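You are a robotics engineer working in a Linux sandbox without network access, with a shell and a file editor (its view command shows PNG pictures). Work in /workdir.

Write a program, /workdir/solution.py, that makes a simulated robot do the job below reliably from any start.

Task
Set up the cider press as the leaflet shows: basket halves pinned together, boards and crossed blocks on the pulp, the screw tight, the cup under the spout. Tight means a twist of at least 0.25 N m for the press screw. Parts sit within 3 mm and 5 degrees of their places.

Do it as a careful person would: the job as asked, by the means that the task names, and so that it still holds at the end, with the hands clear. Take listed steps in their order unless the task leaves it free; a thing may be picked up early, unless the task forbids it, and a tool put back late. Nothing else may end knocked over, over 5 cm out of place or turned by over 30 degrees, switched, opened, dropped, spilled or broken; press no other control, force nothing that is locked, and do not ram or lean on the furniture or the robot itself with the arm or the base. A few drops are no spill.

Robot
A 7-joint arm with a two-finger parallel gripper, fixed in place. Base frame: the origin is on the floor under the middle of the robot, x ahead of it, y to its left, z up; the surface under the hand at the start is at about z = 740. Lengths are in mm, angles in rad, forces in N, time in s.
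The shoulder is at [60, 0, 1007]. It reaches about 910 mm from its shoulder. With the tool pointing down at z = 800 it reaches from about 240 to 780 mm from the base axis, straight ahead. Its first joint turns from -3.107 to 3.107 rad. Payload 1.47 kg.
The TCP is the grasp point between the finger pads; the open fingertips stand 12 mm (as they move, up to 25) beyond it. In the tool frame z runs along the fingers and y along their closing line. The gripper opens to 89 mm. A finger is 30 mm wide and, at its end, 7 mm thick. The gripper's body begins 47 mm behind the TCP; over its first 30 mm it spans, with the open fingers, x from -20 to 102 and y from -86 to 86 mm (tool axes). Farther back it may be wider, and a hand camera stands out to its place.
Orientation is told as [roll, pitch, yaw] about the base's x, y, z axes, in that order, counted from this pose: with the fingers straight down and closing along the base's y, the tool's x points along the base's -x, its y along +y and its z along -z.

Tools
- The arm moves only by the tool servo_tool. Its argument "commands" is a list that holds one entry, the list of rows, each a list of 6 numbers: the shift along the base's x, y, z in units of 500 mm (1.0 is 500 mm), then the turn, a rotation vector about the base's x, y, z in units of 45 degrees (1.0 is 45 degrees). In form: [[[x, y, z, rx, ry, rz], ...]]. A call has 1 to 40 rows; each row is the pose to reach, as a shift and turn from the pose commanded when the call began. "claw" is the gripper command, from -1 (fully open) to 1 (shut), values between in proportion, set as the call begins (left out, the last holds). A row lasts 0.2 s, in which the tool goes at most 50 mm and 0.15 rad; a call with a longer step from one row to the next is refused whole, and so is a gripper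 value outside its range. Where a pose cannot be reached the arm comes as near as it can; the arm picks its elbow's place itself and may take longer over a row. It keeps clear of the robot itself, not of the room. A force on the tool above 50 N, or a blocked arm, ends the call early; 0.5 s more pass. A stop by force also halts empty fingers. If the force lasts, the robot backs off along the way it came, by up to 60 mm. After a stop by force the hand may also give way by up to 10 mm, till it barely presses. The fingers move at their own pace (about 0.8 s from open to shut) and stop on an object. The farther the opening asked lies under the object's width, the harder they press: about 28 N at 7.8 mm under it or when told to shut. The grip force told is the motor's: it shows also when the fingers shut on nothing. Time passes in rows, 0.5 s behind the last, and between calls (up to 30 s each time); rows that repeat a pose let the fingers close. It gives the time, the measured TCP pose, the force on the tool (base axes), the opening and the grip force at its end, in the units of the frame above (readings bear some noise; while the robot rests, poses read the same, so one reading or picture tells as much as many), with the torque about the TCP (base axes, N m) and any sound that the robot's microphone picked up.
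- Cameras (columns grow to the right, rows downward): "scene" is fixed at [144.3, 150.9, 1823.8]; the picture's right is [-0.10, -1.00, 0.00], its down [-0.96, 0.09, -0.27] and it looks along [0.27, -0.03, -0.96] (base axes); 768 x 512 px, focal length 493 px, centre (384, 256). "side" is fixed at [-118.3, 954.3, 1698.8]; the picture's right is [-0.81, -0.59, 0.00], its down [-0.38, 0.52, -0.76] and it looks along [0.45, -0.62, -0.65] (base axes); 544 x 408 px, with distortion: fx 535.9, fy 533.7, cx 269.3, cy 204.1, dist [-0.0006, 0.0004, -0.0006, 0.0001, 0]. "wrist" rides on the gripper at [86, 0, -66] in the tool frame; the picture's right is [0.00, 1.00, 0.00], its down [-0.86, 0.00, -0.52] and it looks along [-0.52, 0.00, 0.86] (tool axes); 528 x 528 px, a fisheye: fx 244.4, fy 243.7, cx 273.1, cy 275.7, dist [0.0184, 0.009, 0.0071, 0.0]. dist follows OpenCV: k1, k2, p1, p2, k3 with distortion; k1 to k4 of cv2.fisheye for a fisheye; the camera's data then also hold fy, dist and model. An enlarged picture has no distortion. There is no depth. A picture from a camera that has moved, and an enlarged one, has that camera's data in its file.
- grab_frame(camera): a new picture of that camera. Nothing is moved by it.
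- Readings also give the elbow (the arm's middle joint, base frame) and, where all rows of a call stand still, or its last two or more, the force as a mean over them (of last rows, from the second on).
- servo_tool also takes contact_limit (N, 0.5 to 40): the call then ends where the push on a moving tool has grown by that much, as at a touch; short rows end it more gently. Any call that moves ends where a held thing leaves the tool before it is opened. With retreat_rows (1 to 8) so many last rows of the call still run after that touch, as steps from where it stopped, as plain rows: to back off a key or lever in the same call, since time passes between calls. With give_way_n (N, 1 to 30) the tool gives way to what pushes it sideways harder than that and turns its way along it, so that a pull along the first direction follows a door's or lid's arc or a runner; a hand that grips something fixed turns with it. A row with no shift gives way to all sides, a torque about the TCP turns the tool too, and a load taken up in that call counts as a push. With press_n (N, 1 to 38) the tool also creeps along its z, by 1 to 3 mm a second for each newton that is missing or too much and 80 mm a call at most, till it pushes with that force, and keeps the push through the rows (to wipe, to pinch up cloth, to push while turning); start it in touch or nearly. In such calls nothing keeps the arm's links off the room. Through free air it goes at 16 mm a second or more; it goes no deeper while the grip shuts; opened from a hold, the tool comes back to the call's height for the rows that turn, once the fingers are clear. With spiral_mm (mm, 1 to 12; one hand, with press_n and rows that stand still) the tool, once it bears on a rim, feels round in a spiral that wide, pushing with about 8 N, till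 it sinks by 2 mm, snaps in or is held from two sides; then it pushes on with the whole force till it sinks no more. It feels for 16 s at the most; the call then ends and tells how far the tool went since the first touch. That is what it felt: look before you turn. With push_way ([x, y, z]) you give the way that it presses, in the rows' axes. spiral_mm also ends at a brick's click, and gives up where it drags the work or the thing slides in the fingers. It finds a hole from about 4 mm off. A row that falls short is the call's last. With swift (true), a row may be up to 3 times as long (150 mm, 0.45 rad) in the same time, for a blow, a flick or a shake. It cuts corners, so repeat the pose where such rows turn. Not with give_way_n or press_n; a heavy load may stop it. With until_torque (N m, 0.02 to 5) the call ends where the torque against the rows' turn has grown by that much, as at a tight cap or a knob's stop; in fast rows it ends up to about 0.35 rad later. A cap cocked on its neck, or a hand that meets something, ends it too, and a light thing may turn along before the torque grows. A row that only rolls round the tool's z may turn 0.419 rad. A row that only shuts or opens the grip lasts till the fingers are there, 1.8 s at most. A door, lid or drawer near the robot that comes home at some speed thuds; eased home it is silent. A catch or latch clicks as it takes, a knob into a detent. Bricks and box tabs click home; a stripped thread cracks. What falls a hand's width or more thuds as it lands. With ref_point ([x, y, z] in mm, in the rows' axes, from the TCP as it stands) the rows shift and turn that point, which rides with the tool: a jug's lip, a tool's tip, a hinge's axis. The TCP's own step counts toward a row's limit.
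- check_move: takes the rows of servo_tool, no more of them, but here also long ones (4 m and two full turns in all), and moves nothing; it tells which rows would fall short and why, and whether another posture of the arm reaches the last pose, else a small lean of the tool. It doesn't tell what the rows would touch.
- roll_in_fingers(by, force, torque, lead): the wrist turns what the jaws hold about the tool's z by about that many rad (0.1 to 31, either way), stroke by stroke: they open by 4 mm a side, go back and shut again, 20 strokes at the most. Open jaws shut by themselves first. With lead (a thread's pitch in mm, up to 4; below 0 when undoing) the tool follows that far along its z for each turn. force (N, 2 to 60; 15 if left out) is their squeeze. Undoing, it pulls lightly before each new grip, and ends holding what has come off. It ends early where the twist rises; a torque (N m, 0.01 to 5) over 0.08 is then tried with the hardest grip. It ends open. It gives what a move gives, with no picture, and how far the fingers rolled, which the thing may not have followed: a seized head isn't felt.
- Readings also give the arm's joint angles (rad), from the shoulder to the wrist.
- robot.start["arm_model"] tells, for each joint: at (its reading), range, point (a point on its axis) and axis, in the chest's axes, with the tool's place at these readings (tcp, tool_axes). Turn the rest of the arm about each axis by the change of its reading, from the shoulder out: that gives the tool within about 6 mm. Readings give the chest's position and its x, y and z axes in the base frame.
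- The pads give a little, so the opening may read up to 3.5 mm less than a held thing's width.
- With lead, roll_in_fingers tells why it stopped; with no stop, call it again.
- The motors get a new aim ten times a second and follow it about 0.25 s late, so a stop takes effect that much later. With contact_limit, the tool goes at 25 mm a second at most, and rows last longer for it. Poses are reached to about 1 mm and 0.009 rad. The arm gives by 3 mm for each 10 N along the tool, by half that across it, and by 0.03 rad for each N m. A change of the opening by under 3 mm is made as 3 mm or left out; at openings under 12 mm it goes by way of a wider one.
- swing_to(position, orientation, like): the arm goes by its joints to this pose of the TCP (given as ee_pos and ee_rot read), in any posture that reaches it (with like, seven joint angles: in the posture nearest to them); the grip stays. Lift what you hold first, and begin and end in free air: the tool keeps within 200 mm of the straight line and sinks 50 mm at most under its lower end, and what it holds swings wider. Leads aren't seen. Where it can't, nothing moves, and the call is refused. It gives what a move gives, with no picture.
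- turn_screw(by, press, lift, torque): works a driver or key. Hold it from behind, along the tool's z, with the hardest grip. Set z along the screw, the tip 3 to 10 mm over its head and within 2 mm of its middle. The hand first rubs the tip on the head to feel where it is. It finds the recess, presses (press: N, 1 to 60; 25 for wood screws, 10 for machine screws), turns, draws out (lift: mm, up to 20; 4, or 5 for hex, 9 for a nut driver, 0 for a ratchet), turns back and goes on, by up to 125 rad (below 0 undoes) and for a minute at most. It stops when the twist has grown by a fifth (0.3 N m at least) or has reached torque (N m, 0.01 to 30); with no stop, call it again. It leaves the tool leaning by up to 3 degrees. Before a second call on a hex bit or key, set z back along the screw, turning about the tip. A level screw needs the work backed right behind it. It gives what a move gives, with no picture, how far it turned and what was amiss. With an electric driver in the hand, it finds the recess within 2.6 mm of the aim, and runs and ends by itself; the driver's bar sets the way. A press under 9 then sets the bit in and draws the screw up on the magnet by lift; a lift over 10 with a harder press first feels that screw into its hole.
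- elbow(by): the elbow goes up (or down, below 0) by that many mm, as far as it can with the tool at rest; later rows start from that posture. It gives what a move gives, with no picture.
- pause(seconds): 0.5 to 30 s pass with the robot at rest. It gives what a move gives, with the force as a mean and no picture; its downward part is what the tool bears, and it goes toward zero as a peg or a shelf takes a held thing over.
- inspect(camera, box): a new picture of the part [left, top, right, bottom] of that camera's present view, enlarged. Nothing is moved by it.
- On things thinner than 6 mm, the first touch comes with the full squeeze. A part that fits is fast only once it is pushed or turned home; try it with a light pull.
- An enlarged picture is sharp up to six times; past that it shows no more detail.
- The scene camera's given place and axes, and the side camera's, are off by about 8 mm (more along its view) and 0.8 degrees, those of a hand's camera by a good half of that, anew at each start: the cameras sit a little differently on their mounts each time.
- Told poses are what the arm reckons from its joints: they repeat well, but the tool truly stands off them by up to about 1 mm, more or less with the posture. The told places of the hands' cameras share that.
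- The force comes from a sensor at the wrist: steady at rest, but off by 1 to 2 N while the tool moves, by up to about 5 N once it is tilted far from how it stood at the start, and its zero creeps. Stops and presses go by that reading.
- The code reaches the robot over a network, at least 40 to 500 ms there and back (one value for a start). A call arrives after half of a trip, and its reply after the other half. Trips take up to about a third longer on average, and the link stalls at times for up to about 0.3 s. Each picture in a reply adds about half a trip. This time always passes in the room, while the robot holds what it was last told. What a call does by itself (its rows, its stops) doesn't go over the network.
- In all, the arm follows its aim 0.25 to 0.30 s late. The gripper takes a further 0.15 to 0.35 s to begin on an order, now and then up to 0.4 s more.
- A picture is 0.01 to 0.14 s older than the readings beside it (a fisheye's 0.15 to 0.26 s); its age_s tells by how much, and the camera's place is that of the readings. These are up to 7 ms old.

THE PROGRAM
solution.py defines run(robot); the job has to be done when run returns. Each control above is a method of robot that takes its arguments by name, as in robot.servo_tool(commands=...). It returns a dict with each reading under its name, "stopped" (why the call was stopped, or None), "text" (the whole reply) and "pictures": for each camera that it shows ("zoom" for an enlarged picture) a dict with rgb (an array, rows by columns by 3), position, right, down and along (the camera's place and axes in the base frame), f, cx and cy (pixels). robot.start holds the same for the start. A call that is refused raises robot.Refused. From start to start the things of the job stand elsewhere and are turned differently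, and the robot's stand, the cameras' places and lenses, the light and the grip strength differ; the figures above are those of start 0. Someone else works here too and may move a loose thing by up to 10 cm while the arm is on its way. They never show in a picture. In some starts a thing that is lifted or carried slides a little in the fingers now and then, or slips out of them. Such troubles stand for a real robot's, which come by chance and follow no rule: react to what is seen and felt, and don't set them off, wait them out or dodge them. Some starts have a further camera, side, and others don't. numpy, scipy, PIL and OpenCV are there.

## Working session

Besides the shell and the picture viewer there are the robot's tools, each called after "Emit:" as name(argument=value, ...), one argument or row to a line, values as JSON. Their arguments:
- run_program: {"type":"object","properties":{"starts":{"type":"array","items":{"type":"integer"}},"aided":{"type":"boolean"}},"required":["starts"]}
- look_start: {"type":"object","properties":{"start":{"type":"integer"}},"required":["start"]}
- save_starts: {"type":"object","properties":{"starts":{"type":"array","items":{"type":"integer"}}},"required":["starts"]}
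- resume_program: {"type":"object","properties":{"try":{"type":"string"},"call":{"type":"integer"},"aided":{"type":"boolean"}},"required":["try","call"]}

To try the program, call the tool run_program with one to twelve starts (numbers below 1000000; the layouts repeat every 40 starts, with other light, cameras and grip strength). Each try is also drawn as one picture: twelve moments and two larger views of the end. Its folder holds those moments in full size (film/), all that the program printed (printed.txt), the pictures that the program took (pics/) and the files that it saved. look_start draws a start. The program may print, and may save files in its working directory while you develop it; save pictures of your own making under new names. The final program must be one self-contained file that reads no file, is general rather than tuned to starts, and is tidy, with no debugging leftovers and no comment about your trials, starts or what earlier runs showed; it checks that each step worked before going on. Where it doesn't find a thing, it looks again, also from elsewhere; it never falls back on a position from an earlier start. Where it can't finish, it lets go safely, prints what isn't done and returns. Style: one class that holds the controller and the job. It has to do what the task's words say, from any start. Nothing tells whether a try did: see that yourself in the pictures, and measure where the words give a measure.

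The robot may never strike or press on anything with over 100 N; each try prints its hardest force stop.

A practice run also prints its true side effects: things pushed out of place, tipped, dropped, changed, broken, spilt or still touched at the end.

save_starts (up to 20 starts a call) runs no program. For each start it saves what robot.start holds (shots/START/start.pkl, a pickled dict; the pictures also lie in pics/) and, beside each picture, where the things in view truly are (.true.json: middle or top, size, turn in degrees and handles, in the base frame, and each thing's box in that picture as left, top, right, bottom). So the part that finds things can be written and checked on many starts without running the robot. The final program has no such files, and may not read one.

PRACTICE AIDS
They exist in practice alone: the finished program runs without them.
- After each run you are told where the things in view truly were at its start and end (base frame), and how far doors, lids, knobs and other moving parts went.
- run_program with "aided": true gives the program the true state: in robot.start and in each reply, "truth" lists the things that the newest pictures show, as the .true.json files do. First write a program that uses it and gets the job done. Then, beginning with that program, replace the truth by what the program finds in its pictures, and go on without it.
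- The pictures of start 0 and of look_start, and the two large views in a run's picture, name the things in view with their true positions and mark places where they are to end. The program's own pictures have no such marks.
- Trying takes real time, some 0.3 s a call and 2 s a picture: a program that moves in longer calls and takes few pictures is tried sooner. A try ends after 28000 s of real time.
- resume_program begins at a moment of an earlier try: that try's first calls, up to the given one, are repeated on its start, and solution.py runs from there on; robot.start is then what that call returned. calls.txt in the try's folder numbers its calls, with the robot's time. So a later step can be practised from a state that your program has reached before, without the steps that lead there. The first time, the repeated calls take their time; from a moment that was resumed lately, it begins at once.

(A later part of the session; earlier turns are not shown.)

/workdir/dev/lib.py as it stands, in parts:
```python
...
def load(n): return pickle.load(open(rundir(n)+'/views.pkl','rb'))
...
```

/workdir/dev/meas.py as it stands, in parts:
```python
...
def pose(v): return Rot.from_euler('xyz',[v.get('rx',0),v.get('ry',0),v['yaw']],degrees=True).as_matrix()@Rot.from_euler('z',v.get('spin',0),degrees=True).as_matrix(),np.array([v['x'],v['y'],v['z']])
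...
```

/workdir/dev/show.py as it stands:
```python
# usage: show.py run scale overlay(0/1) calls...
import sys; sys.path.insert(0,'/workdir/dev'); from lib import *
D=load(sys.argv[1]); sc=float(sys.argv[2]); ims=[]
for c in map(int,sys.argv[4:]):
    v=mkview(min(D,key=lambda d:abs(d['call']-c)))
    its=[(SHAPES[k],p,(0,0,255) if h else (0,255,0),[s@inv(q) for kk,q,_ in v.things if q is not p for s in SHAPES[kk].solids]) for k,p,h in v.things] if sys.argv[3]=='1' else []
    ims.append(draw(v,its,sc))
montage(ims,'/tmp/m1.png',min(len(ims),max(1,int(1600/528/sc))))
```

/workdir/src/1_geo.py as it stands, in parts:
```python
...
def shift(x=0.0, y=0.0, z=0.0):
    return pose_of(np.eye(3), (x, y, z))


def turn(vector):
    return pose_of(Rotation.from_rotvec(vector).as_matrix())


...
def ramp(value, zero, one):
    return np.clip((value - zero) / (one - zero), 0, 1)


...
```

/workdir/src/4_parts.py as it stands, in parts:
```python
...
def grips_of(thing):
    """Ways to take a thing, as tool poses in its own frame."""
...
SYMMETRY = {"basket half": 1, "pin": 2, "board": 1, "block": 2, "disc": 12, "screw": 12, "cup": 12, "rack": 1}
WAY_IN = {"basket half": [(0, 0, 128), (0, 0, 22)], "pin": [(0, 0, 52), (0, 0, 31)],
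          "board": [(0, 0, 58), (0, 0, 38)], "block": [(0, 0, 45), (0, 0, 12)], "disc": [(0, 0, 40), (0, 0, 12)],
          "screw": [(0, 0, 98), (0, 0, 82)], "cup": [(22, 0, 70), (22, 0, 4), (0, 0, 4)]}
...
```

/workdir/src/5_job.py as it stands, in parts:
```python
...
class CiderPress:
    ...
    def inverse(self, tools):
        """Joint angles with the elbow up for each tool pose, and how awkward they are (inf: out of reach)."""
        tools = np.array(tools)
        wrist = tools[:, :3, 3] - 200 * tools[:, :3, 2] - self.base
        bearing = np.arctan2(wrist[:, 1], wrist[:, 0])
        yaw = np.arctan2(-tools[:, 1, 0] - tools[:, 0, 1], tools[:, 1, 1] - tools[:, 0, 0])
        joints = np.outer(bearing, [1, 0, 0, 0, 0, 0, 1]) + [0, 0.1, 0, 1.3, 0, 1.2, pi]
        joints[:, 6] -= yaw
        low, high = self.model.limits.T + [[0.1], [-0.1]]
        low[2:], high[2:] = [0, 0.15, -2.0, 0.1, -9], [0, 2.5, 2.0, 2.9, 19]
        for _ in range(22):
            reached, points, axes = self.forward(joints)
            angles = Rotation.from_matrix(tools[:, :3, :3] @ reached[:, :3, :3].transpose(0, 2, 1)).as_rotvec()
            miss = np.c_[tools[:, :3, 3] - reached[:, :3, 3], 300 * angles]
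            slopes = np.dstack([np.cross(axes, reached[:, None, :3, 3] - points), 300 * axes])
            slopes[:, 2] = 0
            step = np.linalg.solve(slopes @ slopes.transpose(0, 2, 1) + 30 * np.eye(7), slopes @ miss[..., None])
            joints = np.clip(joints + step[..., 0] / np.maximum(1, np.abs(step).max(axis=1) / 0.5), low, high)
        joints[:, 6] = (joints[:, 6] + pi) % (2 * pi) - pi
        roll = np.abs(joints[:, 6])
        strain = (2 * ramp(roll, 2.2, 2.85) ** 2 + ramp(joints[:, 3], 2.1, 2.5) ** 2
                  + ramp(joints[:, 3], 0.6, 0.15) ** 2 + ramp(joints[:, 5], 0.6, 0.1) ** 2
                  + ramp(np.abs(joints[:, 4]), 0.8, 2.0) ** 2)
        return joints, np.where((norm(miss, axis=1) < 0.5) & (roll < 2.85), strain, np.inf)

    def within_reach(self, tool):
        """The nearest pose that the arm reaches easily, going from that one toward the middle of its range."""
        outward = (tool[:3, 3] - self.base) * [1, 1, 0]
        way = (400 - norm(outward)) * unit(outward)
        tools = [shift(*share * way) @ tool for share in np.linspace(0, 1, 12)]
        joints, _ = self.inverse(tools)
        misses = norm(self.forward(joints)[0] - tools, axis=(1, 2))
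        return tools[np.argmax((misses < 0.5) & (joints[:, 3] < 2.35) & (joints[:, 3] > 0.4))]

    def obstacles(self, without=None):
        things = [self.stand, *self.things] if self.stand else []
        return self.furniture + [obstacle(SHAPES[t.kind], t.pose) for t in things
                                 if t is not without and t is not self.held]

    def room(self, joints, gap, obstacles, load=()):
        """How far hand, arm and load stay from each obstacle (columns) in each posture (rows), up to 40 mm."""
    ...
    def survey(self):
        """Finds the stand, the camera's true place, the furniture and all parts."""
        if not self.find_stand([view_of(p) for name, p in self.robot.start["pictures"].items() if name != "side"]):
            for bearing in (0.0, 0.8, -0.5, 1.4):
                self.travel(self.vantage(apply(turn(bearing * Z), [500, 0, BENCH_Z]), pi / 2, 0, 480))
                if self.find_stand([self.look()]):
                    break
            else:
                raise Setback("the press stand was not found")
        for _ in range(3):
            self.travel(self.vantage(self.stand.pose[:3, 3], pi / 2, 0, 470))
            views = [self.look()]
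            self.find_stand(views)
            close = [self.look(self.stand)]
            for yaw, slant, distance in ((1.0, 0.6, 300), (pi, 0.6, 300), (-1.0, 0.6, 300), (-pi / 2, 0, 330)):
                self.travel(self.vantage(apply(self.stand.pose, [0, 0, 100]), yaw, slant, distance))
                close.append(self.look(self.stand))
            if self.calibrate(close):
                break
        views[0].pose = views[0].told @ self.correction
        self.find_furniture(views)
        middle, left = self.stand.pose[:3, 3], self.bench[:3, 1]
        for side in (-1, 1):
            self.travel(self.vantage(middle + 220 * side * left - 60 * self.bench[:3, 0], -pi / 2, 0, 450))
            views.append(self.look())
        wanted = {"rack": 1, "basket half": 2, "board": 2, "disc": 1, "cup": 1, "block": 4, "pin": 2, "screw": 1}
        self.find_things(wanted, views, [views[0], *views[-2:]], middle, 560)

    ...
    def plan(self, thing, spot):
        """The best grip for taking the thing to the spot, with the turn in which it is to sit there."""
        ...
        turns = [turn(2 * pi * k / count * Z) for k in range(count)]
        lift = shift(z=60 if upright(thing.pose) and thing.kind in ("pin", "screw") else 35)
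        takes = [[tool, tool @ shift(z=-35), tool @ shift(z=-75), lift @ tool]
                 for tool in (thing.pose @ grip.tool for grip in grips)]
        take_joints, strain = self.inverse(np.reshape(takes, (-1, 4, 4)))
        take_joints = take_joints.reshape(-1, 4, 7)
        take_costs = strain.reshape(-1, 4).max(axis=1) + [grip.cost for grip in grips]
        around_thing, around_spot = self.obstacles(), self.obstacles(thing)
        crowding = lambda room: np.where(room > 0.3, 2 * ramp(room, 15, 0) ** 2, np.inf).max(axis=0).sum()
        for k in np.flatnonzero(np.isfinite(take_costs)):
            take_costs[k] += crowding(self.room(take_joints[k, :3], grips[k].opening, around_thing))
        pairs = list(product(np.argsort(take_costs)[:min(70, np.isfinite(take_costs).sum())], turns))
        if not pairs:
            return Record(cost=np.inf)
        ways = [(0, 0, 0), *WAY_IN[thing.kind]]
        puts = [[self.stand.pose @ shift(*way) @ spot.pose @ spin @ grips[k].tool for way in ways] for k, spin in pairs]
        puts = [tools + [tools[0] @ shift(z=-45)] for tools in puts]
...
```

```bash
cd /workdir && cat > dev/plansim.py <<'E'
import sys; sys.path.insert(0,'/workdir/dev'); import lib; from lib import *
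lib.VERBOSE=False
W=pickle.load(open('/workdir/dev/worlds.pkl','rb'))
def world(s):
    st=pickle.load(open(f'/workdir/shots/{s}/start.pkl','rb')); job=CiderPress(Record(start=st)); w=W[s]
    job.stand=Record(kind='stand',pose=w['stand'],seated=True); job.furniture=w['furniture']; job.bench=w['bench']
    job.things=[Record(kind=k,pose=p,seated=False) for k,p in w['things']]
    return job
def lean(t): return round(np.degrees(np.arccos(min(1,-t[2,2]))))
if __name__=='__main__':
  for s in (map(int,sys.argv[1:]) if len(sys.argv)>1 else range(40)):
    job=world(s); out=[]; t0=time.time()
    for kind,spots in job.steps:
        for _ in spots:
            loose=[t for t in job.things if t.kind==kind and not t.seated]; free=[p for p in spots if p.thing is None]
            if not loose: out.append(kind[:3]+'?'); continue
            plans=[job.plan(t,p) for t in loose for p in free]; p=min(plans,key=lambda p:p.cost)
            if np.isinf(p.cost): out.append(kind[:3].upper()+':XXX'); t,spot,spin=loose[0],free[0],np.eye(4)
            else:
                t,spot,spin=p.thing,p.spot,p.spin; out.append(f'{kind[:3]}{p.cost:.1f}/{lean(p.grip.tool)}')
            t.pose=job.stand.pose@spot.pose@spin; t.seated=True; spot.thing=t
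    print(s,' '.join(out),round(time.time()-t0),flush=True)
E
export OMP_NUM_THREADS=1 OPENBLAS_NUM_THREADS=1; (python3 dev/plansim.py $(seq 0 19) > /tmp/p1 &  python3 dev/plansim.py $(seq 20 39) > /tmp/p2; wait); cat /tmp/p1 /tmp/p2
```

```text
0 bas1.3/0 bas2.2/0 pin3.6/30 PIN:XXX boa1.8/0 boa2.3/0 blo2.9/15 blo2.9/15 blo4.2/30 BLO:XXX dis2.5/15 scr4.8/80 CUP:XXX 9
1 bas1.7/15 bas1.7/15 pin3.2/10 PIN:XXX boa1.8/0 boa1.9/0 blo2.9/15 blo2.9/15 blo3.4/30 blo4.9/15 dis2.3/15 scr0.7/0 CUP:XXX 17
2 bas1.3/0 bas1.3/0 pin3.0/20 pin3.2/20 boa1.8/0 boa1.9/0 blo2.9/15 blo3.0/15 blo3.5/0 blo3.7/30 dis2.3/15 SCR:XXX CUP:XXX 17
3 bas1.5/0 bas2.2/15 pin2.8/30 pin5.7/30 boa1.8/0 boa1.9/0 blo3.0/15 blo3.1/15 blo3.3/15 blo3.3/15 dis2.3/15 scr0.7/15 cup2.4/15 17
4 bas1.3/0 bas2.0/0 pin5.2/30 PIN:XXX boa2.0/0 boa2.3/0 blo2.9/15 blo2.9/15 blo3.5/30 BLO:XXX dis2.6/30 scr1.2/30 CUP:XXX 9
5 bas1.3/0 bas1.3/0 pin3.3/20 PIN:XXX boa1.8/0 boa1.9/0 blo2.9/15 blo3.0/15 blo6.2/0 blo6.9/45 dis2.3/15 scr0.8/15 CUP:XXX 14
6 bas1.3/0 bas1.3/0 pin2.8/20 pin2.9/20 boa1.8/0 boa2.0/0 blo2.9/15 blo3.0/15 blo3.4/30 blo3.5/15 dis2.3/15 SCR:XXX CUP:XXX 15
7 bas1.7/15 BAS:XXX pin3.7/0 pin4.1/0 boa1.8/0 boa1.9/0 blo2.9/15 blo3.0/15 blo3.5/15 blo4.0/15 dis2.3/15 scr3.5/90 cup2.7/15 19
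8 bas1.7/15 bas2.1/15 pin2.9/10 pin2.9/10 boa1.8/0 boa1.9/0 blo2.9/15 blo3.4/0 blo4.0/15 blo3.3/15 dis2.3/15 scr1.3/40 CUP:XXX 18
9 bas2.1/15 BAS:XXX pin2.9/10 pin5.2/30 boa1.8/0 boa1.9/0 blo3.0/15 blo3.2/0 blo3.3/15 blo3.6/30 dis2.3/15 scr0.7/15 cup2.5/15 14
10 bas1.7/15 bas2.1/15 pin3.4/30 pin3.9/0 boa1.8/0 boa1.9/0 blo2.9/15 blo2.9/15 blo3.3/15 blo3.4/15 dis2.3/15 SCR:XXX cup2.2/15 18
11 bas1.3/0 bas1.7/0 pin3.1/30 pin3.2/30 boa1.8/0 boa2.0/0 blo2.9/15 blo3.2/15 blo4.8/15 BLO:XXX dis2.3/15 SCR:XXX CUP:XXX 12
12 bas2.3/30 bas2.6/30 pin3.2/30 PIN:XXX boa1.8/0 BOA:XXX blo3.0/15 blo3.0/15 blo3.6/30 blo3.6/30 dis2.3/15 scr0.7/15 cup1.9/15 16
13 bas1.3/0 bas2.1/15 pin3.5/30 pin3.5/10 boa1.8/0 boa1.9/0 blo2.9/15 blo2.9/15 blo3.3/15 blo4.7/30 dis2.3/15 SCR:XXX cup2.7/15 19
14 bas1.5/0 bas1.7/15 pin3.1/10 pin3.5/10 boa1.8/0 boa1.9/0 blo2.9/15 blo2.9/15 blo3.3/15 blo3.4/30 dis2.3/15 scr3.5/50 CUP:XXX 18
15 bas1.3/0 bas2.1/15 pin3.1/10 pin3.3/10 boa1.8/0 BOA:XXX blo2.9/15 blo2.9/15 blo3.6/30 blo4.3/30 dis2.3/15 scr2.1/70 CUP:XXX 22
16 bas1.3/0 bas2.5/30 pin2.8/30 pin4.3/30 boa1.8/0 boa2.4/15 blo2.9/15 blo2.9/15 blo3.5/30 BLO:XXX dis2.3/15 scr1.6/60 cup2.5/15 21
17 bas2.2/15 bas2.3/30 pin3.4/0 pin3.6/0 boa1.8/0 boa1.9/0 blo2.9/15 blo2.9/15 blo3.3/15 blo3.3/15 dis2.3/15 scr4.2/60 cup2.6/15 15
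18 bas1.3/0 bas1.9/15 pin3.0/30 pin3.5/20 boa1.8/0 boa2.4/15 blo2.9/15 blo2.9/15 blo3.3/15 BLO:XXX dis2.4/15 SCR:XXX cup3.0/15 14
19 bas1.3/0 bas1.9/15 pin3.4/10 pin5.1/30 boa1.8/0 boa1.9/0 blo2.9/15 blo3.0/15 blo3.3/15 blo3.5/15 dis2.3/15 scr0.8/15 CUP:XXX 18
20 bas2.2/15 BAS:XXX pin3.5/30 pin3.8/0 boa1.8/0 boa2.0/0 blo2.9/15 blo3.0/15 blo3.3/15 blo3.3/15 dis2.3/15 scr2.3/50 cup2.2/15 16
21 bas1.3/0 bas1.7/0 PIN:XXX PIN:XXX boa1.8/0 boa2.7/0 blo2.9/15 blo2.9/15 blo3.6/30 BLO:XXX dis2.6/30 scr2.2/70 CUP:XXX 10
22 bas1.3/0 bas1.7/0 pin2.9/30 pin3.2/30 boa1.8/0 boa2.2/0 blo3.2/15 blo4.7/15 BLO:XXX BLO:XXX dis2.4/15 scr2.8/70 CUP:XXX 9
23 bas1.7/15 BAS:XXX pin3.4/30 pin4.1/0 boa1.8/0 boa2.4/15 blo2.9/15 blo2.9/15 blo3.3/15 blo3.6/30 dis2.3/15 SCR:XXX cup2.1/15 15
24 bas1.3/0 bas2.2/15 pin3.3/30 PIN:XXX boa1.8/0 boa2.1/0 blo2.9/15 blo3.4/30 blo3.7/30 BLO:XXX dis2.3/15 SCR:XXX CUP:XXX 11
25 bas1.7/15 bas1.7/15 pin3.1/30 PIN:XXX boa1.8/0 boa1.9/0 blo2.9/15 blo2.9/15 blo3.3/15 blo5.0/30 dis2.3/15 scr1.2/45 CUP:XXX 14
26 bas1.3/0 bas1.7/0 pin3.7/30 PIN:XXX boa1.8/0 boa2.0/0 blo2.9/15 blo3.3/15 blo3.6/30 blo3.8/30 dis2.6/30 SCR:XXX CUP:XXX 12
27 bas2.3/30 bas3.1/30 pin3.7/10 pin3.9/10 boa1.8/0 BOA:XXX blo3.0/15 blo3.0/15 blo3.4/15 BLO:XXX dis2.3/15 SCR:XXX cup1.9/15 14
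28 bas1.3/0 BAS:XXX pin2.9/30 pin5.6/30 boa1.9/0 BOA:XXX blo2.9/15 blo2.9/15 blo3.3/15 blo3.8/15 dis2.3/15 scr1.0/30 cup1.9/15 17
29 bas1.5/0 bas2.1/15 pin2.8/30 pin4.2/30 boa1.8/0 boa1.9/0 blo3.0/15 blo3.4/0 blo4.0/15 blo3.4/30 dis2.4/15 SCR:XXX cup2.5/15 17
30 bas1.9/15 bas2.1/15 pin3.1/30 pin3.5/10 boa1.8/0 boa2.0/0 blo2.9/15 blo2.9/15 blo3.6/0 blo3.5/0 dis2.7/15 scr5.6/80 cup2.5/15 19
31 bas1.3/0 bas1.6/0 PIN:XXX PIN:XXX boa1.8/0 boa4.6/0 blo2.9/15 blo3.1/15 blo4.4/15 blo5.3/30 dis2.6/30 scr1.5/45 CUP:XXX 13
32 bas1.3/0 bas1.7/15 pin2.9/30 pin4.5/30 boa1.8/0 boa1.9/0 blo2.9/15 blo3.0/15 blo4.4/15 BLO:XXX dis2.9/15 scr1.1/30 CUP:XXX 9
33 bas1.3/0 bas1.7/0 pin2.9/30 pin4.3/30 boa1.8/0 boa2.3/0 blo2.9/15 blo3.7/0 blo3.6/30 BLO:XXX dis2.3/15 scr1.3/45 CUP:XXX 12
34 bas1.3/0 bas2.1/15 pin2.8/30 pin3.2/10 boa1.8/0 boa2.4/15 blo2.9/15 blo2.9/15 blo3.3/15 blo3.3/15 dis2.3/15 scr3.0/40 cup2.5/15 19
35 bas1.3/0 bas2.1/15 pin3.5/30 pin4.6/30 boa1.8/0 boa2.3/0 blo2.9/15 blo3.2/15 blo3.3/15 blo5.2/15 dis2.6/30 scr1.1/30 CUP:XXX 12
36 bas1.5/0 bas1.5/0 pin2.8/30 pin3.5/20 boa1.8/0 boa1.9/0 blo3.0/15 blo3.5/0 blo4.0/30 BLO:XXX dis2.3/15 scr4.6/90 CUP:XXX 11
37 bas1.3/0 bas1.9/15 pin3.1/30 pin4.9/30 boa1.8/0 boa1.9/0 blo2.9/15 blo2.9/15 blo3.3/15 blo3.8/30 dis2.3/15 SCR:XXX CUP:XXX 18
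38 bas1.3/0 bas1.5/0 pin3.2/30 pin3.5/30 boa1.8/0 boa2.1/0 blo2.9/15 blo2.9/15 blo3.5/30 blo3.8/30 dis2.5/15 SCR:XXX CUP:XXX 14
39 bas1.3/0 bas1.8/0 pin3.2/30 pin3.4/30 boa1.8/0 boa2.1/0 blo2.9/15 blo2.9/15 blo3.9/15 BLO:XXX dis2.4/15 SCR:XXX CUP:XXX 12
```

```bash
cd /workdir && cat > /tmp/a.py <<'E'
import sys; sys.path.insert(0,'dev'); from plansim import *
job=world(0)
for t,sp in zip([t for t in job.things if t.kind=='basket half'],job.steps[0][1]): t.pose=job.stand.pose@sp.pose; t.seated=True
names=['floor','col','wall','leaf','leaf2','stand']+[t.kind for t in job.things]
def rep(tools,gap,obs):
    j,s=job.inverse(tools); r=job.room(j,gap,obs).min(axis=0); return s,j[0],{n+str(i):round(v,1) for i,(n,v) in enumerate(zip(names,r)) if v<15}
for t in [t for t in job.things if t.kind=='pin']:
    for g in grips_of(t):
        if g.opening==22 and lean(g.tool) in(0,30):
            tool=t.pose@g.tool; print(lean(g.tool),*rep([tool,tool@shift(z=-75)],22,job.obstacles()))
E
python3 /tmp/a.py
```

```text
30 [inf inf] [ 2.02 -1.92  0.    2.5  -1.09  2.59 -2.16] {}
0 [inf inf] [-0.21 -1.92  0.    2.5  -0.02  1.76  2.85] {}
30 [inf inf] [-0.15 -0.04  0.    2.5  -0.12  1.16  3.  ] {'pin15': np.float64(2.2)}
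30 [ inf 0.33] [-0.15 -0.04  0.    2.5  -0.12  1.16 -0.14] {'pin15': np.float64(2.2)}
0 [inf inf] [-0.2  -1.92  0.    2.5  -0.03  1.76 -0.29] {}
30 [inf inf] [ 2.02 -1.92  0.    2.5  -1.09  2.59  0.98] {}
30 [inf inf] [ 1.88 -1.92  0.    2.5  -1.19  2.59 -2.42] {'col1': np.float64(-9.2), 'stand5': np.float64(-0.3), 'basket half6': np.float64(-22.7)}
0 [inf inf] [-0.45 -1.91  0.    2.5  -0.    1.62  2.62] {}
30 [inf inf] [-0.29  0.01  0.    2.48 -0.2   1.16  2.9 ] {'pin16': np.float64(5.5), 'rack19': np.float64(15.0)}
30 [0.89 0.21] [-0.29  0.01  0.    2.48 -0.2   1.16 -0.24] {'pin16': np.float64(5.5), 'rack19': np.float64(15.0)}
0 [inf inf] [-0.45 -1.91  0.    2.5  -0.    1.62 -0.52] {}
30 [inf inf] [ 1.88 -1.92  0.    2.5  -1.19  2.59  0.72] {'col1': np.float64(13.3), 'stand5': np.float64(-0.3), 'basket half6': np.float64(-22.7)}
```

```bash
cd /workdir && python3 - <<'E'
s=open('src/5_job.py').read()
s=s.replace("[0, 0.1, 0, 1.3, 0, 1.2, pi]","[0, 0.2, 0, 1.9, 0, 1.05, pi]")
s=s.replace("low[2:], high[2:] = [0, 0.15, -2.0, 0.1, -9], [0, 2.5, 2.0, 2.9, 19]","low[2:], high[2:] = [0, 0.62, -2.4, 0.1, -9], [0, 3.0, 2.4, 2.9, 19]")
s=s.replace("""ramp(joints[:, 3], 2.1, 2.5) ** 2
                  + ramp(joints[:, 3], 0.6, 0.15) ** 2""","""ramp(joints[:, 3], 1.0, 0.6) ** 2
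                  + ramp(joints[:, 3], 2.7, 3.0) ** 2""")
s=s.replace("(joints[:, 3] < 2.35) & (joints[:, 3] > 0.4)","(joints[:, 3] > 0.78) & (joints[:, 3] < 2.85)")
open('src/5_job.py','w').write(s)
E
export OMP_NUM_THREADS=1 OPENBLAS_NUM_THREADS=1; (python3 dev/plansim.py $(seq 0 19) > /tmp/p1 &  python3 dev/plansim.py $(seq 20 39) > /tmp/p2; wait); cat /tmp/p1 /tmp/p2
```

```text
0 bas1.3/0 bas1.3/0 pin2.7/30 pin2.7/30 boa1.8/0 boa1.9/0 blo2.9/15 blo2.9/15 blo3.3/15 blo3.4/30 dis2.3/15 scr3.3/90 CUP:XXX 21
1 bas1.9/15 bas2.0/15 pin2.9/10 pin4.8/30 boa1.8/0 boa1.9/0 blo2.9/15 blo2.9/15 blo3.3/15 blo3.6/0 dis2.3/15 scr0.5/0 cup2.0/15 20
2 bas1.3/0 bas1.3/0 pin2.7/20 pin2.7/20 boa1.8/0 boa1.9/0 blo2.9/15 blo2.9/15 blo3.3/15 blo3.5/15 dis2.3/15 scr2.2/50 CUP:XXX 22
3 bas1.7/15 bas2.4/15 pin2.8/30 pin5.7/30 boa1.8/0 boa1.9/0 blo3.0/15 blo3.1/15 blo3.3/15 blo3.3/15 dis2.3/15 scr0.7/15 cup1.5/15 17
4 bas1.3/0 bas1.7/15 pin2.7/30 pin4.2/30 boa1.8/0 boa1.9/0 blo2.9/15 blo2.9/15 blo3.3/15 blo5.1/30 dis2.3/15 scr0.5/0 CUP:XXX 25
5 bas1.3/0 bas1.3/0 pin2.7/20 PIN:XXX boa1.8/0 boa1.9/0 blo2.9/15 blo2.9/15 blo3.4/30 blo5.1/15 dis2.3/15 scr0.4/0 CUP:XXX 27
6 bas1.3/0 bas1.3/0 pin2.7/20 pin2.8/20 boa1.8/0 boa2.0/0 blo2.9/15 blo2.9/15 blo3.3/15 blo3.5/30 dis2.3/15 scr5.3/20 cup2.5/15 20
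7 bas1.7/15 BAS:XXX pin3.0/10 pin3.0/10 boa1.8/0 boa1.9/0 blo2.9/15 blo3.0/15 blo3.3/15 blo3.5/15 dis2.3/15 scr3.5/90 cup2.0/15 22
8 bas2.1/15 bas2.3/15 pin2.9/10 pin2.9/10 boa1.8/0 boa1.9/0 blo3.0/15 blo3.4/15 blo4.0/15 blo3.3/15 dis2.3/15 scr1.3/40 cup2.1/15 20
9 bas2.2/15 BAS:XXX pin3.0/10 pin5.4/30 boa1.8/0 boa2.5/15 blo3.0/15 blo3.1/15 blo3.3/15 blo3.3/15 dis2.3/15 scr0.7/15 cup1.9/15 17
10 bas1.7/15 bas2.4/15 pin3.0/10 pin3.0/10 boa1.8/0 boa2.5/0 blo2.9/15 blo3.0/15 blo3.4/15 blo3.6/30 dis2.3/15 SCR:XXX cup1.9/15 18
11 bas1.3/0 bas1.3/0 pin2.7/30 pin2.7/30 boa1.8/0 boa1.9/0 blo2.9/15 blo3.2/15 blo3.6/0 blo4.2/15 dis2.3/15 SCR:XXX CUP:XXX 22
12 bas2.5/30 bas3.0/30 pin3.0/10 pin5.4/30 boa1.8/0 BOA:XXX blo2.9/15 blo3.0/15 blo3.3/15 blo3.8/30 dis2.3/15 scr0.7/15 cup1.8/15 16
13 bas1.3/0 bas2.5/15 pin3.1/10 pin3.1/0 boa1.8/0 boa1.9/0 blo2.9/15 blo2.9/15 blo3.3/15 blo3.3/15 dis2.3/15 SCR:XXX cup1.9/15 22
14 bas1.6/0 bas1.9/15 pin2.9/10 pin2.9/10 boa1.8/0 boa1.9/0 blo2.9/15 blo3.1/15 blo3.3/15 blo3.3/15 dis2.3/15 scr3.1/60 cup2.1/15 20
15 bas1.3/0 bas2.2/15 pin2.9/10 pin2.9/10 boa1.8/0 BOA:XXX blo2.9/15 blo3.0/15 blo3.3/15 blo3.6/30 dis2.3/15 scr2.0/70 cup2.0/15 24
16 bas1.3/0 bas2.7/30 pin2.8/30 pin2.9/10 boa1.8/0 boa2.5/15 blo2.9/15 blo2.9/15 blo3.4/15 BLO:XXX dis2.3/15 scr1.9/70 cup1.6/15 21
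17 bas2.3/15 bas2.5/30 pin3.0/10 pin3.0/10 boa1.8/0 boa2.4/0 blo2.9/15 blo2.9/15 blo3.3/15 blo5.1/15 dis2.3/15 scr3.5/40 cup2.0/15 18
18 bas1.3/0 bas2.1/15 pin2.8/30 pin2.9/10 boa1.8/0 boa2.4/15 blo2.9/15 blo2.9/15 blo3.3/15 BLO:XXX dis2.3/15 SCR:XXX cup1.7/15 17
19 bas1.4/0 bas2.1/15 pin2.9/10 pin5.1/30 boa1.8/0 boa1.9/0 blo2.9/15 blo3.0/15 blo3.3/15 blo3.5/15 dis2.3/15 scr0.7/15 cup2.0/15 21
20 bas2.8/30 BAS:XXX pin3.0/10 pin3.0/10 boa1.8/0 boa2.5/15 blo2.9/15 blo3.0/15 blo3.3/15 blo3.6/15 dis2.3/15 scr1.5/50 cup1.9/15 18
21 bas1.3/0 bas1.3/0 pin2.7/30 pin2.7/30 boa1.8/0 boa2.0/0 blo2.9/15 blo2.9/15 blo3.3/15 blo4.2/30 dis2.3/15 scr1.8/70 CUP:XXX 23
22 bas1.3/0 bas1.3/0 pin2.7/30 pin2.7/30 boa1.8/0 boa1.9/0 blo3.0/15 blo3.2/15 blo3.4/30 blo3.5/30 dis2.3/15 scr2.0/70 CUP:XXX 20
23 bas1.9/15 BAS:XXX pin3.1/10 pin3.1/10 boa1.8/0 boa2.8/15 blo2.9/15 blo2.9/15 blo3.3/15 blo3.6/30 dis2.3/15 SCR:XXX cup1.9/15 13
24 bas1.3/0 bas1.9/15 pin2.7/30 pin2.7/20 boa1.8/0 boa1.9/0 blo2.9/15 blo2.9/15 blo3.3/15 blo5.4/45 dis2.3/15 SCR:XXX CUP:XXX 22
25 bas1.9/15 bas2.3/30 pin2.7/20 pin4.3/30 boa1.8/0 boa1.9/0 blo2.9/15 blo2.9/15 blo3.3/15 blo3.3/15 dis2.3/15 scr0.5/0 cup1.8/15 20
26 bas1.4/0 bas1.4/0 pin2.7/30 pin2.7/30 boa1.8/0 boa1.9/0 blo2.9/15 blo2.9/15 blo3.3/15 blo3.3/15 dis2.3/15 SCR:XXX CUP:XXX 25
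27 bas2.7/30 bas3.1/30 pin3.0/10 pin3.3/10 boa2.3/0 BOA:XXX blo3.0/15 blo3.0/15 blo5.7/30 BLO:XXX dis2.3/15 SCR:XXX cup1.9/15 16
28 bas1.3/0 BAS:XXX pin2.9/30 pin5.6/30 boa1.8/0 BOA:XXX blo2.9/15 blo2.9/15 blo3.3/15 blo3.5/15 dis2.3/15 scr0.7/15 cup1.6/15 22
29 bas1.7/0 bas2.2/15 pin2.8/30 pin2.9/10 boa1.8/0 boa2.3/0 blo3.0/15 blo3.4/0 blo4.0/15 blo3.4/30 dis2.3/15 scr2.2/80 cup1.6/15 19
30 bas2.1/15 bas2.1/15 pin2.9/10 pin3.1/30 boa1.8/0 boa2.5/15 blo2.9/15 blo2.9/15 blo3.4/15 blo3.5/15 dis2.3/15 scr4.0/90 cup1.9/15 19
31 bas1.3/0 bas1.3/0 pin2.7/30 pin4.2/30 boa1.8/0 boa1.9/0 blo2.9/15 blo2.9/15 blo3.3/15 blo3.6/0 dis2.3/15 scr0.7/15 CUP:XXX 24
32 bas1.3/0 bas1.9/15 pin2.7/30 pin4.4/30 boa1.8/0 boa1.9/0 blo2.9/15 blo2.9/15 blo3.4/15 blo6.1/15 dis2.3/15 scr0.5/0 CUP:XXX 14
33 bas1.3/0 bas1.3/0 pin2.7/30 pin4.1/30 boa1.8/0 boa1.9/0 blo2.9/15 blo2.9/15 blo3.5/0 blo5.5/30 dis2.3/15 scr0.4/0 CUP:XXX 27
34 bas1.6/0 bas2.7/30 pin2.8/30 pin2.9/10 boa2.3/15 boa2.4/15 blo2.9/15 blo2.9/15 blo3.3/15 blo3.3/15 dis2.3/15 scr1.4/50 cup1.6/15 22
35 bas1.3/0 bas1.3/0 pin2.7/30 pin4.1/30 boa1.8/0 boa1.9/0 blo2.9/15 blo2.9/15 blo3.3/15 blo3.6/0 dis2.3/15 scr0.5/0 CUP:XXX 23
36 bas1.6/0 bas1.7/15 pin2.7/20 pin2.7/20 boa1.8/0 boa1.9/0 blo2.9/15 blo2.9/15 blo3.5/15 BLO:XXX dis2.3/15 scr2.1/70 CUP:XXX 27
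37 bas1.5/0 bas2.1/15 pin2.7/20 pin2.7/30 boa1.8/0 boa1.9/0 blo2.9/15 blo2.9/15 blo3.3/15 blo3.3/15 dis2.3/15 SCR:XXX cup1.5/15 15
38 bas1.3/0 bas1.3/0 pin2.7/30 pin2.7/20 boa1.8/0 boa1.9/0 blo2.9/15 blo2.9/15 blo3.3/15 blo3.3/15 dis2.3/15 scr3.1/40 CUP:XXX 21
39 bas1.3/0 bas1.3/0 pin2.7/30 pin2.7/30 boa1.8/0 boa1.9/0 blo2.9/15 blo2.9/15 blo3.4/30 blo3.5/15 dis2.3/15 SCR:XXX CUP:XXX 26
```

```bash
cd /workdir && python3 - <<'E'
s=open('src/5_job.py').read()
s=s.replace("crowding = lambda room: np.where(room > 0.3, 2 * ramp(room, 15, 0) ** 2, np.inf).max(axis=0).sum()","""crowding = lambda room: np.where(room > 0.3, 2 * ramp(room, 3.5, 0) + 0.3 * ramp(room, 25, 5),
                                         np.inf).max(axis=0).sum()""")
open('src/5_job.py','w').write(s)
s=open('dev/plansim.py').read()
s=s.replace("if __name__=='__main__':",'''def why(job,t,spots):
    import collections
    names=['floor','col','wall','leaf','leaf2','stand']+[x.kind for x in job.things]; G=grips_of(t); obs=job.obstacles()
    tools=[t.pose@g.tool for g in G]; j,s=job.inverse([a@shift(z=-b) for a in tools for b in(0,35,75)]); j=j.reshape(-1,3,7); ok=np.isfinite(s.reshape(-1,3).max(axis=1))
    R=[(job.room(j[k],G[k].opening,obs).min(axis=0),k) for k in np.flatnonzero(ok)]; R.sort(key=lambda r:-r[0].min()); good=[k for r,k in R if r.min()>.3]
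    msg=f'   {t.kind} r={norm(t.pose[:2,3]-[60,0]):.0f} grips {len(G)} reach {ok.sum()} free {len(good)} '
    if not good: return msg+str([(lean(G[k].tool),{n:round(v) for n,v in zip(names,r) if v<.3}) for r,k in R[:4]])
    names=['floor','col','wall','leaf','leaf2','stand']+[x.kind for x in job.things if x is not t]; obs=job.obstacles(t); n=SYMMETRY[t.kind]; P=[]
    for sp in spots:
        pr=[(k,turn(2*pi*i/n*Z)) for k in good for i in range(n)]; ways=[(0,0,0),*WAY_IN[t.kind]]
        j,s=job.inverse([job.stand.pose@shift(*w)@sp.pose@a@G[k].tool for k,a in pr for w in ways]); j=j.reshape(len(pr),-1,7); ok=np.isfinite(s.reshape(len(pr),-1).max(axis=1))
        P+=[(job.room(j[i],G[pr[i][0]].width+7,obs).min(axis=0),pr[i][0]) for i in np.flatnonzero(ok)[:400]]
    P.sort(key=lambda r:-r[0].min())
    return msg+f'leans {sorted({lean(G[k].tool) for k in good})} put reach {len(P)} '+str([(lean(G[k].tool),{n:round(v) for n,v in zip(names,r) if v<.3}) for r,k in P[:3]])
if __name__=='__main__':''')
s=s.replace("out.append(kind[:3].upper()+':XXX');","out.append(kind[:3].upper()+':XXX'); notes.append(why(job,loose[0],free));").replace("out=[]; t0","out=[]; notes=[]; t0")
s=s.replace("out.append(f'{kind[:3]}{p.cost:.1f}/{lean(p.grip.tool)}')","out.append(f'{kind[:3]}{p.cost:.1f}/{lean(p.grip.tool)}' if p.cost>3.2 or kind=='screw' else str(lean(p.grip.tool)))")
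s=s.replace("print(s,' '.join(out),round(time.time()-t0),flush=True)","print(s,' '.join(out),*['\\n'+n for n in notes],flush=True)")
open('dev/plansim.py','w').write(s)
E
export OMP_NUM_THREADS=1 OPENBLAS_NUM_THREADS=1; (python3 dev/plansim.py 0 5 7 9 10 11 12 13 15 16 > /tmp/p1 &  python3 dev/plansim.py 18 20 23 24 26 27 28 36 37 39 > /tmp/p2; wait); cat /tmp/p1 /tmp/p2
```

```text
0 0 0 20 30 0 0 0 0 0 30 0 scr3.4/90 CUP:XXX 
   cup r=448 grips 120 reach 108 free 82 leans [0, 15, 30] put reach 400 [(0, {'col': -2, 'basket half': -3}), (0, {'col': -2, 'basket half': -3}), (0, {'col': -2, 'basket half': -3})]
5 0 0 10 PIN:XXX 0 0 0 0 30 0 0 scr0.3/0 CUP:XXX 
   pin r=354 grips 28 reach 22 free 2 leans [30] put reach 0 [] 
   cup r=445 grips 120 reach 106 free 104 leans [0, 15, 30] put reach 400 [(15, {'col': -2}), (15, {'col': -2}), (15, {'col': -2})]
7 15 BAS:XXX 0 0 0 0 0 0 0 0 0 scr3.2/90 15 
   basket half r=863 grips 252 reach 20 free 0 [(45, {'basket half': -1}), (45, {'basket half': -1}), (45, {'basket half': -1}), (45, {'basket half': -1})]
9 15 BAS:XXX 0 pin3.8/30 0 15 0 0 0 0 0 scr0.5/15 15 
   basket half r=777 grips 252 reach 24 free 0 [(45, {'basket half': -1}), (45, {'basket half': -1}), (45, {'basket half': -1}), (45, {'basket half': -1})]
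10 15 15 0 10 0 0 0 0 0 15 0 SCR:XXX 15 
   screw r=501 grips 76 reach 28 free 0 [(90, {'wall': -9}), (90, {'wall': -9}), (80, {'wall': -28}), (80, {'wall': -28})]
11 0 0 20 20 0 0 0 0 15 15 0 SCR:XXX CUP:XXX 
   screw r=363 grips 76 reach 14 free 0 [(90, {'wall': -13}), (90, {'wall': -14}), (90, {'wall': -28}), (90, {'wall': -28})] 
   cup r=416 grips 120 reach 106 free 90 leans [0, 15, 30] put reach 400 [(15, {'col': -2, 'stand': -4}), (15, {'col': -2, 'stand': -4}), (15, {'col': -2, 'stand': -4})]
12 30 30 0 30 0 BOA:XXX 0 15 0 30 15 scr0.6/15 15 
   board r=750 grips 84 reach 36 free 28 leans [15, 30, 45] put reach 0 []
13 0 15 0 0 0 0 0 0 0 0 0 SCR:XXX 15 
   screw r=365 grips 76 reach 28 free 2 leans [90] put reach 8 [(90, {'basket half': -8}), (90, {'basket half': -8}), (90, {'basket half': -8})]
15 0 15 0 0 0 BOA:XXX 0 0 15 15 0 scr2.2/60 15 
   board r=774 grips 84 reach 0 free 0 []
16 0 30 0 0 0 15 0 0 0 BLO:XXX 0 scr1.8/70 15 
   block r=684 grips 140 reach 80 free 0 [(0, {'pin': -10}), (0, {'pin': -10}), (0, {'stand': -5, 'basket half': -7, 'pin': -10}), (0, {'stand': -5, 'basket half': -7, 'pin': -10})]
18 0 15 10 0 0 15 0 0 0 BLO:XXX 0 SCR:XXX 15 
   block r=764 grips 140 reach 50 free 0 [(15, {'stand': -12, 'basket half': -8, 'board': -1, 'block': -21, 'pin': -26}), (15, {'stand': -12, 'basket half': -8, 'board': -1, 'block': -21, 'pin': -26}), (15, {'basket half': -8, 'board': -1, 'block': -21, 'pin': -26}), (15, {'basket half': -8, 'board': -1, 'block': -21, 'pin': -26})] 
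   screw r=443 grips 76 reach 46 free 0 [(70, {'col': -4, 'wall': -3}), (70, {'col': -4, 'wall': -2}), (70, {'col': -4, 'wall': -3}), (70, {'col': -4, 'wall': -2})]
20 30 BAS:XXX 0 10 0 15 0 0 0 15 0 scr1.7/50 15 
   basket half r=776 grips 252 reach 28 free 4 leans [30] put reach 0 []
23 15 BAS:XXX 0 10 0 30 0 0 0 30 15 SCR:XXX 15 
   basket half r=877 grips 252 reach 10 free 0 [(45, {'basket half': -1}), (45, {'basket half': -1}), (45, {'basket half': -1}), (45, {'basket half': -1})] 
   screw r=399 grips 76 reach 14 free 1 leans [90] put reach 4 [(90, {'basket half': -8}), (90, {'basket half': -8}), (90, {'basket half': -8})]
24 0 15 0 10 0 0 0 0 0 blo3.3/30 0 SCR:XXX CUP:XXX 
   screw r=383 grips 76 reach 14 free 2 leans [90] put reach 16 [(90, {'basket half': -8}), (90, {'basket half': -8}), (90, {'basket half': -8})] 
   cup r=514 grips 120 reach 102 free 44 leans [0, 15, 30] put reach 396 [(0, {'col': -2, 'stand': 0, 'basket half': -5}), (0, {'col': -2, 'stand': 0, 'basket half': -5}), (0, {'col': -2, 'stand': 0, 'basket half': -5})]
26 0 0 20 30 0 0 0 0 15 0 0 SCR:XXX CUP:XXX 
   screw r=465 grips 76 reach 34 free 0 [(70, {'col': -4}), (70, {'col': -4}), (80, {'wall': -13}), (80, {'wall': -13})] 
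   cup r=498 grips 120 reach 106 free 90 leans [0, 15, 30] put reach 400 [(0, {'basket half': -3}), (0, {'basket half': -3}), (0, {'basket half': -3})]
27 30 30 10 10 0 BOA:XXX 15 15 blo4.1/30 BLO:XXX 15 SCR:XXX 15 
   board r=725 grips 84 reach 48 free 24 leans [0, 15] put reach 0 [] 
   block r=629 grips 140 reach 24 free 24 leans [0, 15] put reach 0 [] 
   screw r=494 grips 76 reach 16 free 2 leans [90] put reach 8 [(90, {'basket half': -8}), (90, {'basket half': -8}), (90, {'basket half': -8})]
28 0 BAS:XXX 0 30 0 BOA:XXX 0 0 0 15 0 scr0.5/15 15 
   basket half r=721 grips 252 reach 64 free 28 leans [15, 30] put reach 0 [] 
   board r=766 grips 84 reach 24 free 0 [(30, {'pin': -5}), (30, {'pin': -5}), (30, {'pin': -5}), (30, {'pin': -5})]
36 15 15 10 10 0 0 0 0 15 BLO:XXX 0 scr2.2/70 CUP:XXX 
   block r=268 grips 140 reach 36 free 0 [(15, {'stand': -1}), (15, {'stand': -1}), (15, {'stand': -10}), (15, {'stand': -10})] 
   cup r=573 grips 120 reach 98 free 62 leans [0, 15, 30] put reach 400 [(30, {'stand': -3}), (30, {'stand': -3}), (30, {'stand': -3})]
37 0 15 20 10 0 0 0 0 0 0 0 SCR:XXX 15 
   screw r=284 grips 76 reach 18 free 0 [(90, {'wall': -15}), (90, {'wall': -15}), (90, {'wall': -44}), (90, {'wall': -44})]
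39 0 0 20 20 0 0 0 0 0 30 0 SCR:XXX CUP:XXX 
   screw r=294 grips 76 reach 4 free 0 [(50, {'floor': -95, 'col': -40}), (50, {'floor': -95, 'col': -40}), (50, {'floor': -95, 'col': -11}), (50, {'floor': -95, 'col': -11})] 
   cup r=425 grips 120 reach 104 free 82 leans [0, 15, 30] put reach 400 [(0, {'col': -2, 'basket half': -3}), (0, {'col': -2, 'basket half': -3}), (0, {'col': -2, 'basket half': -3})]
```

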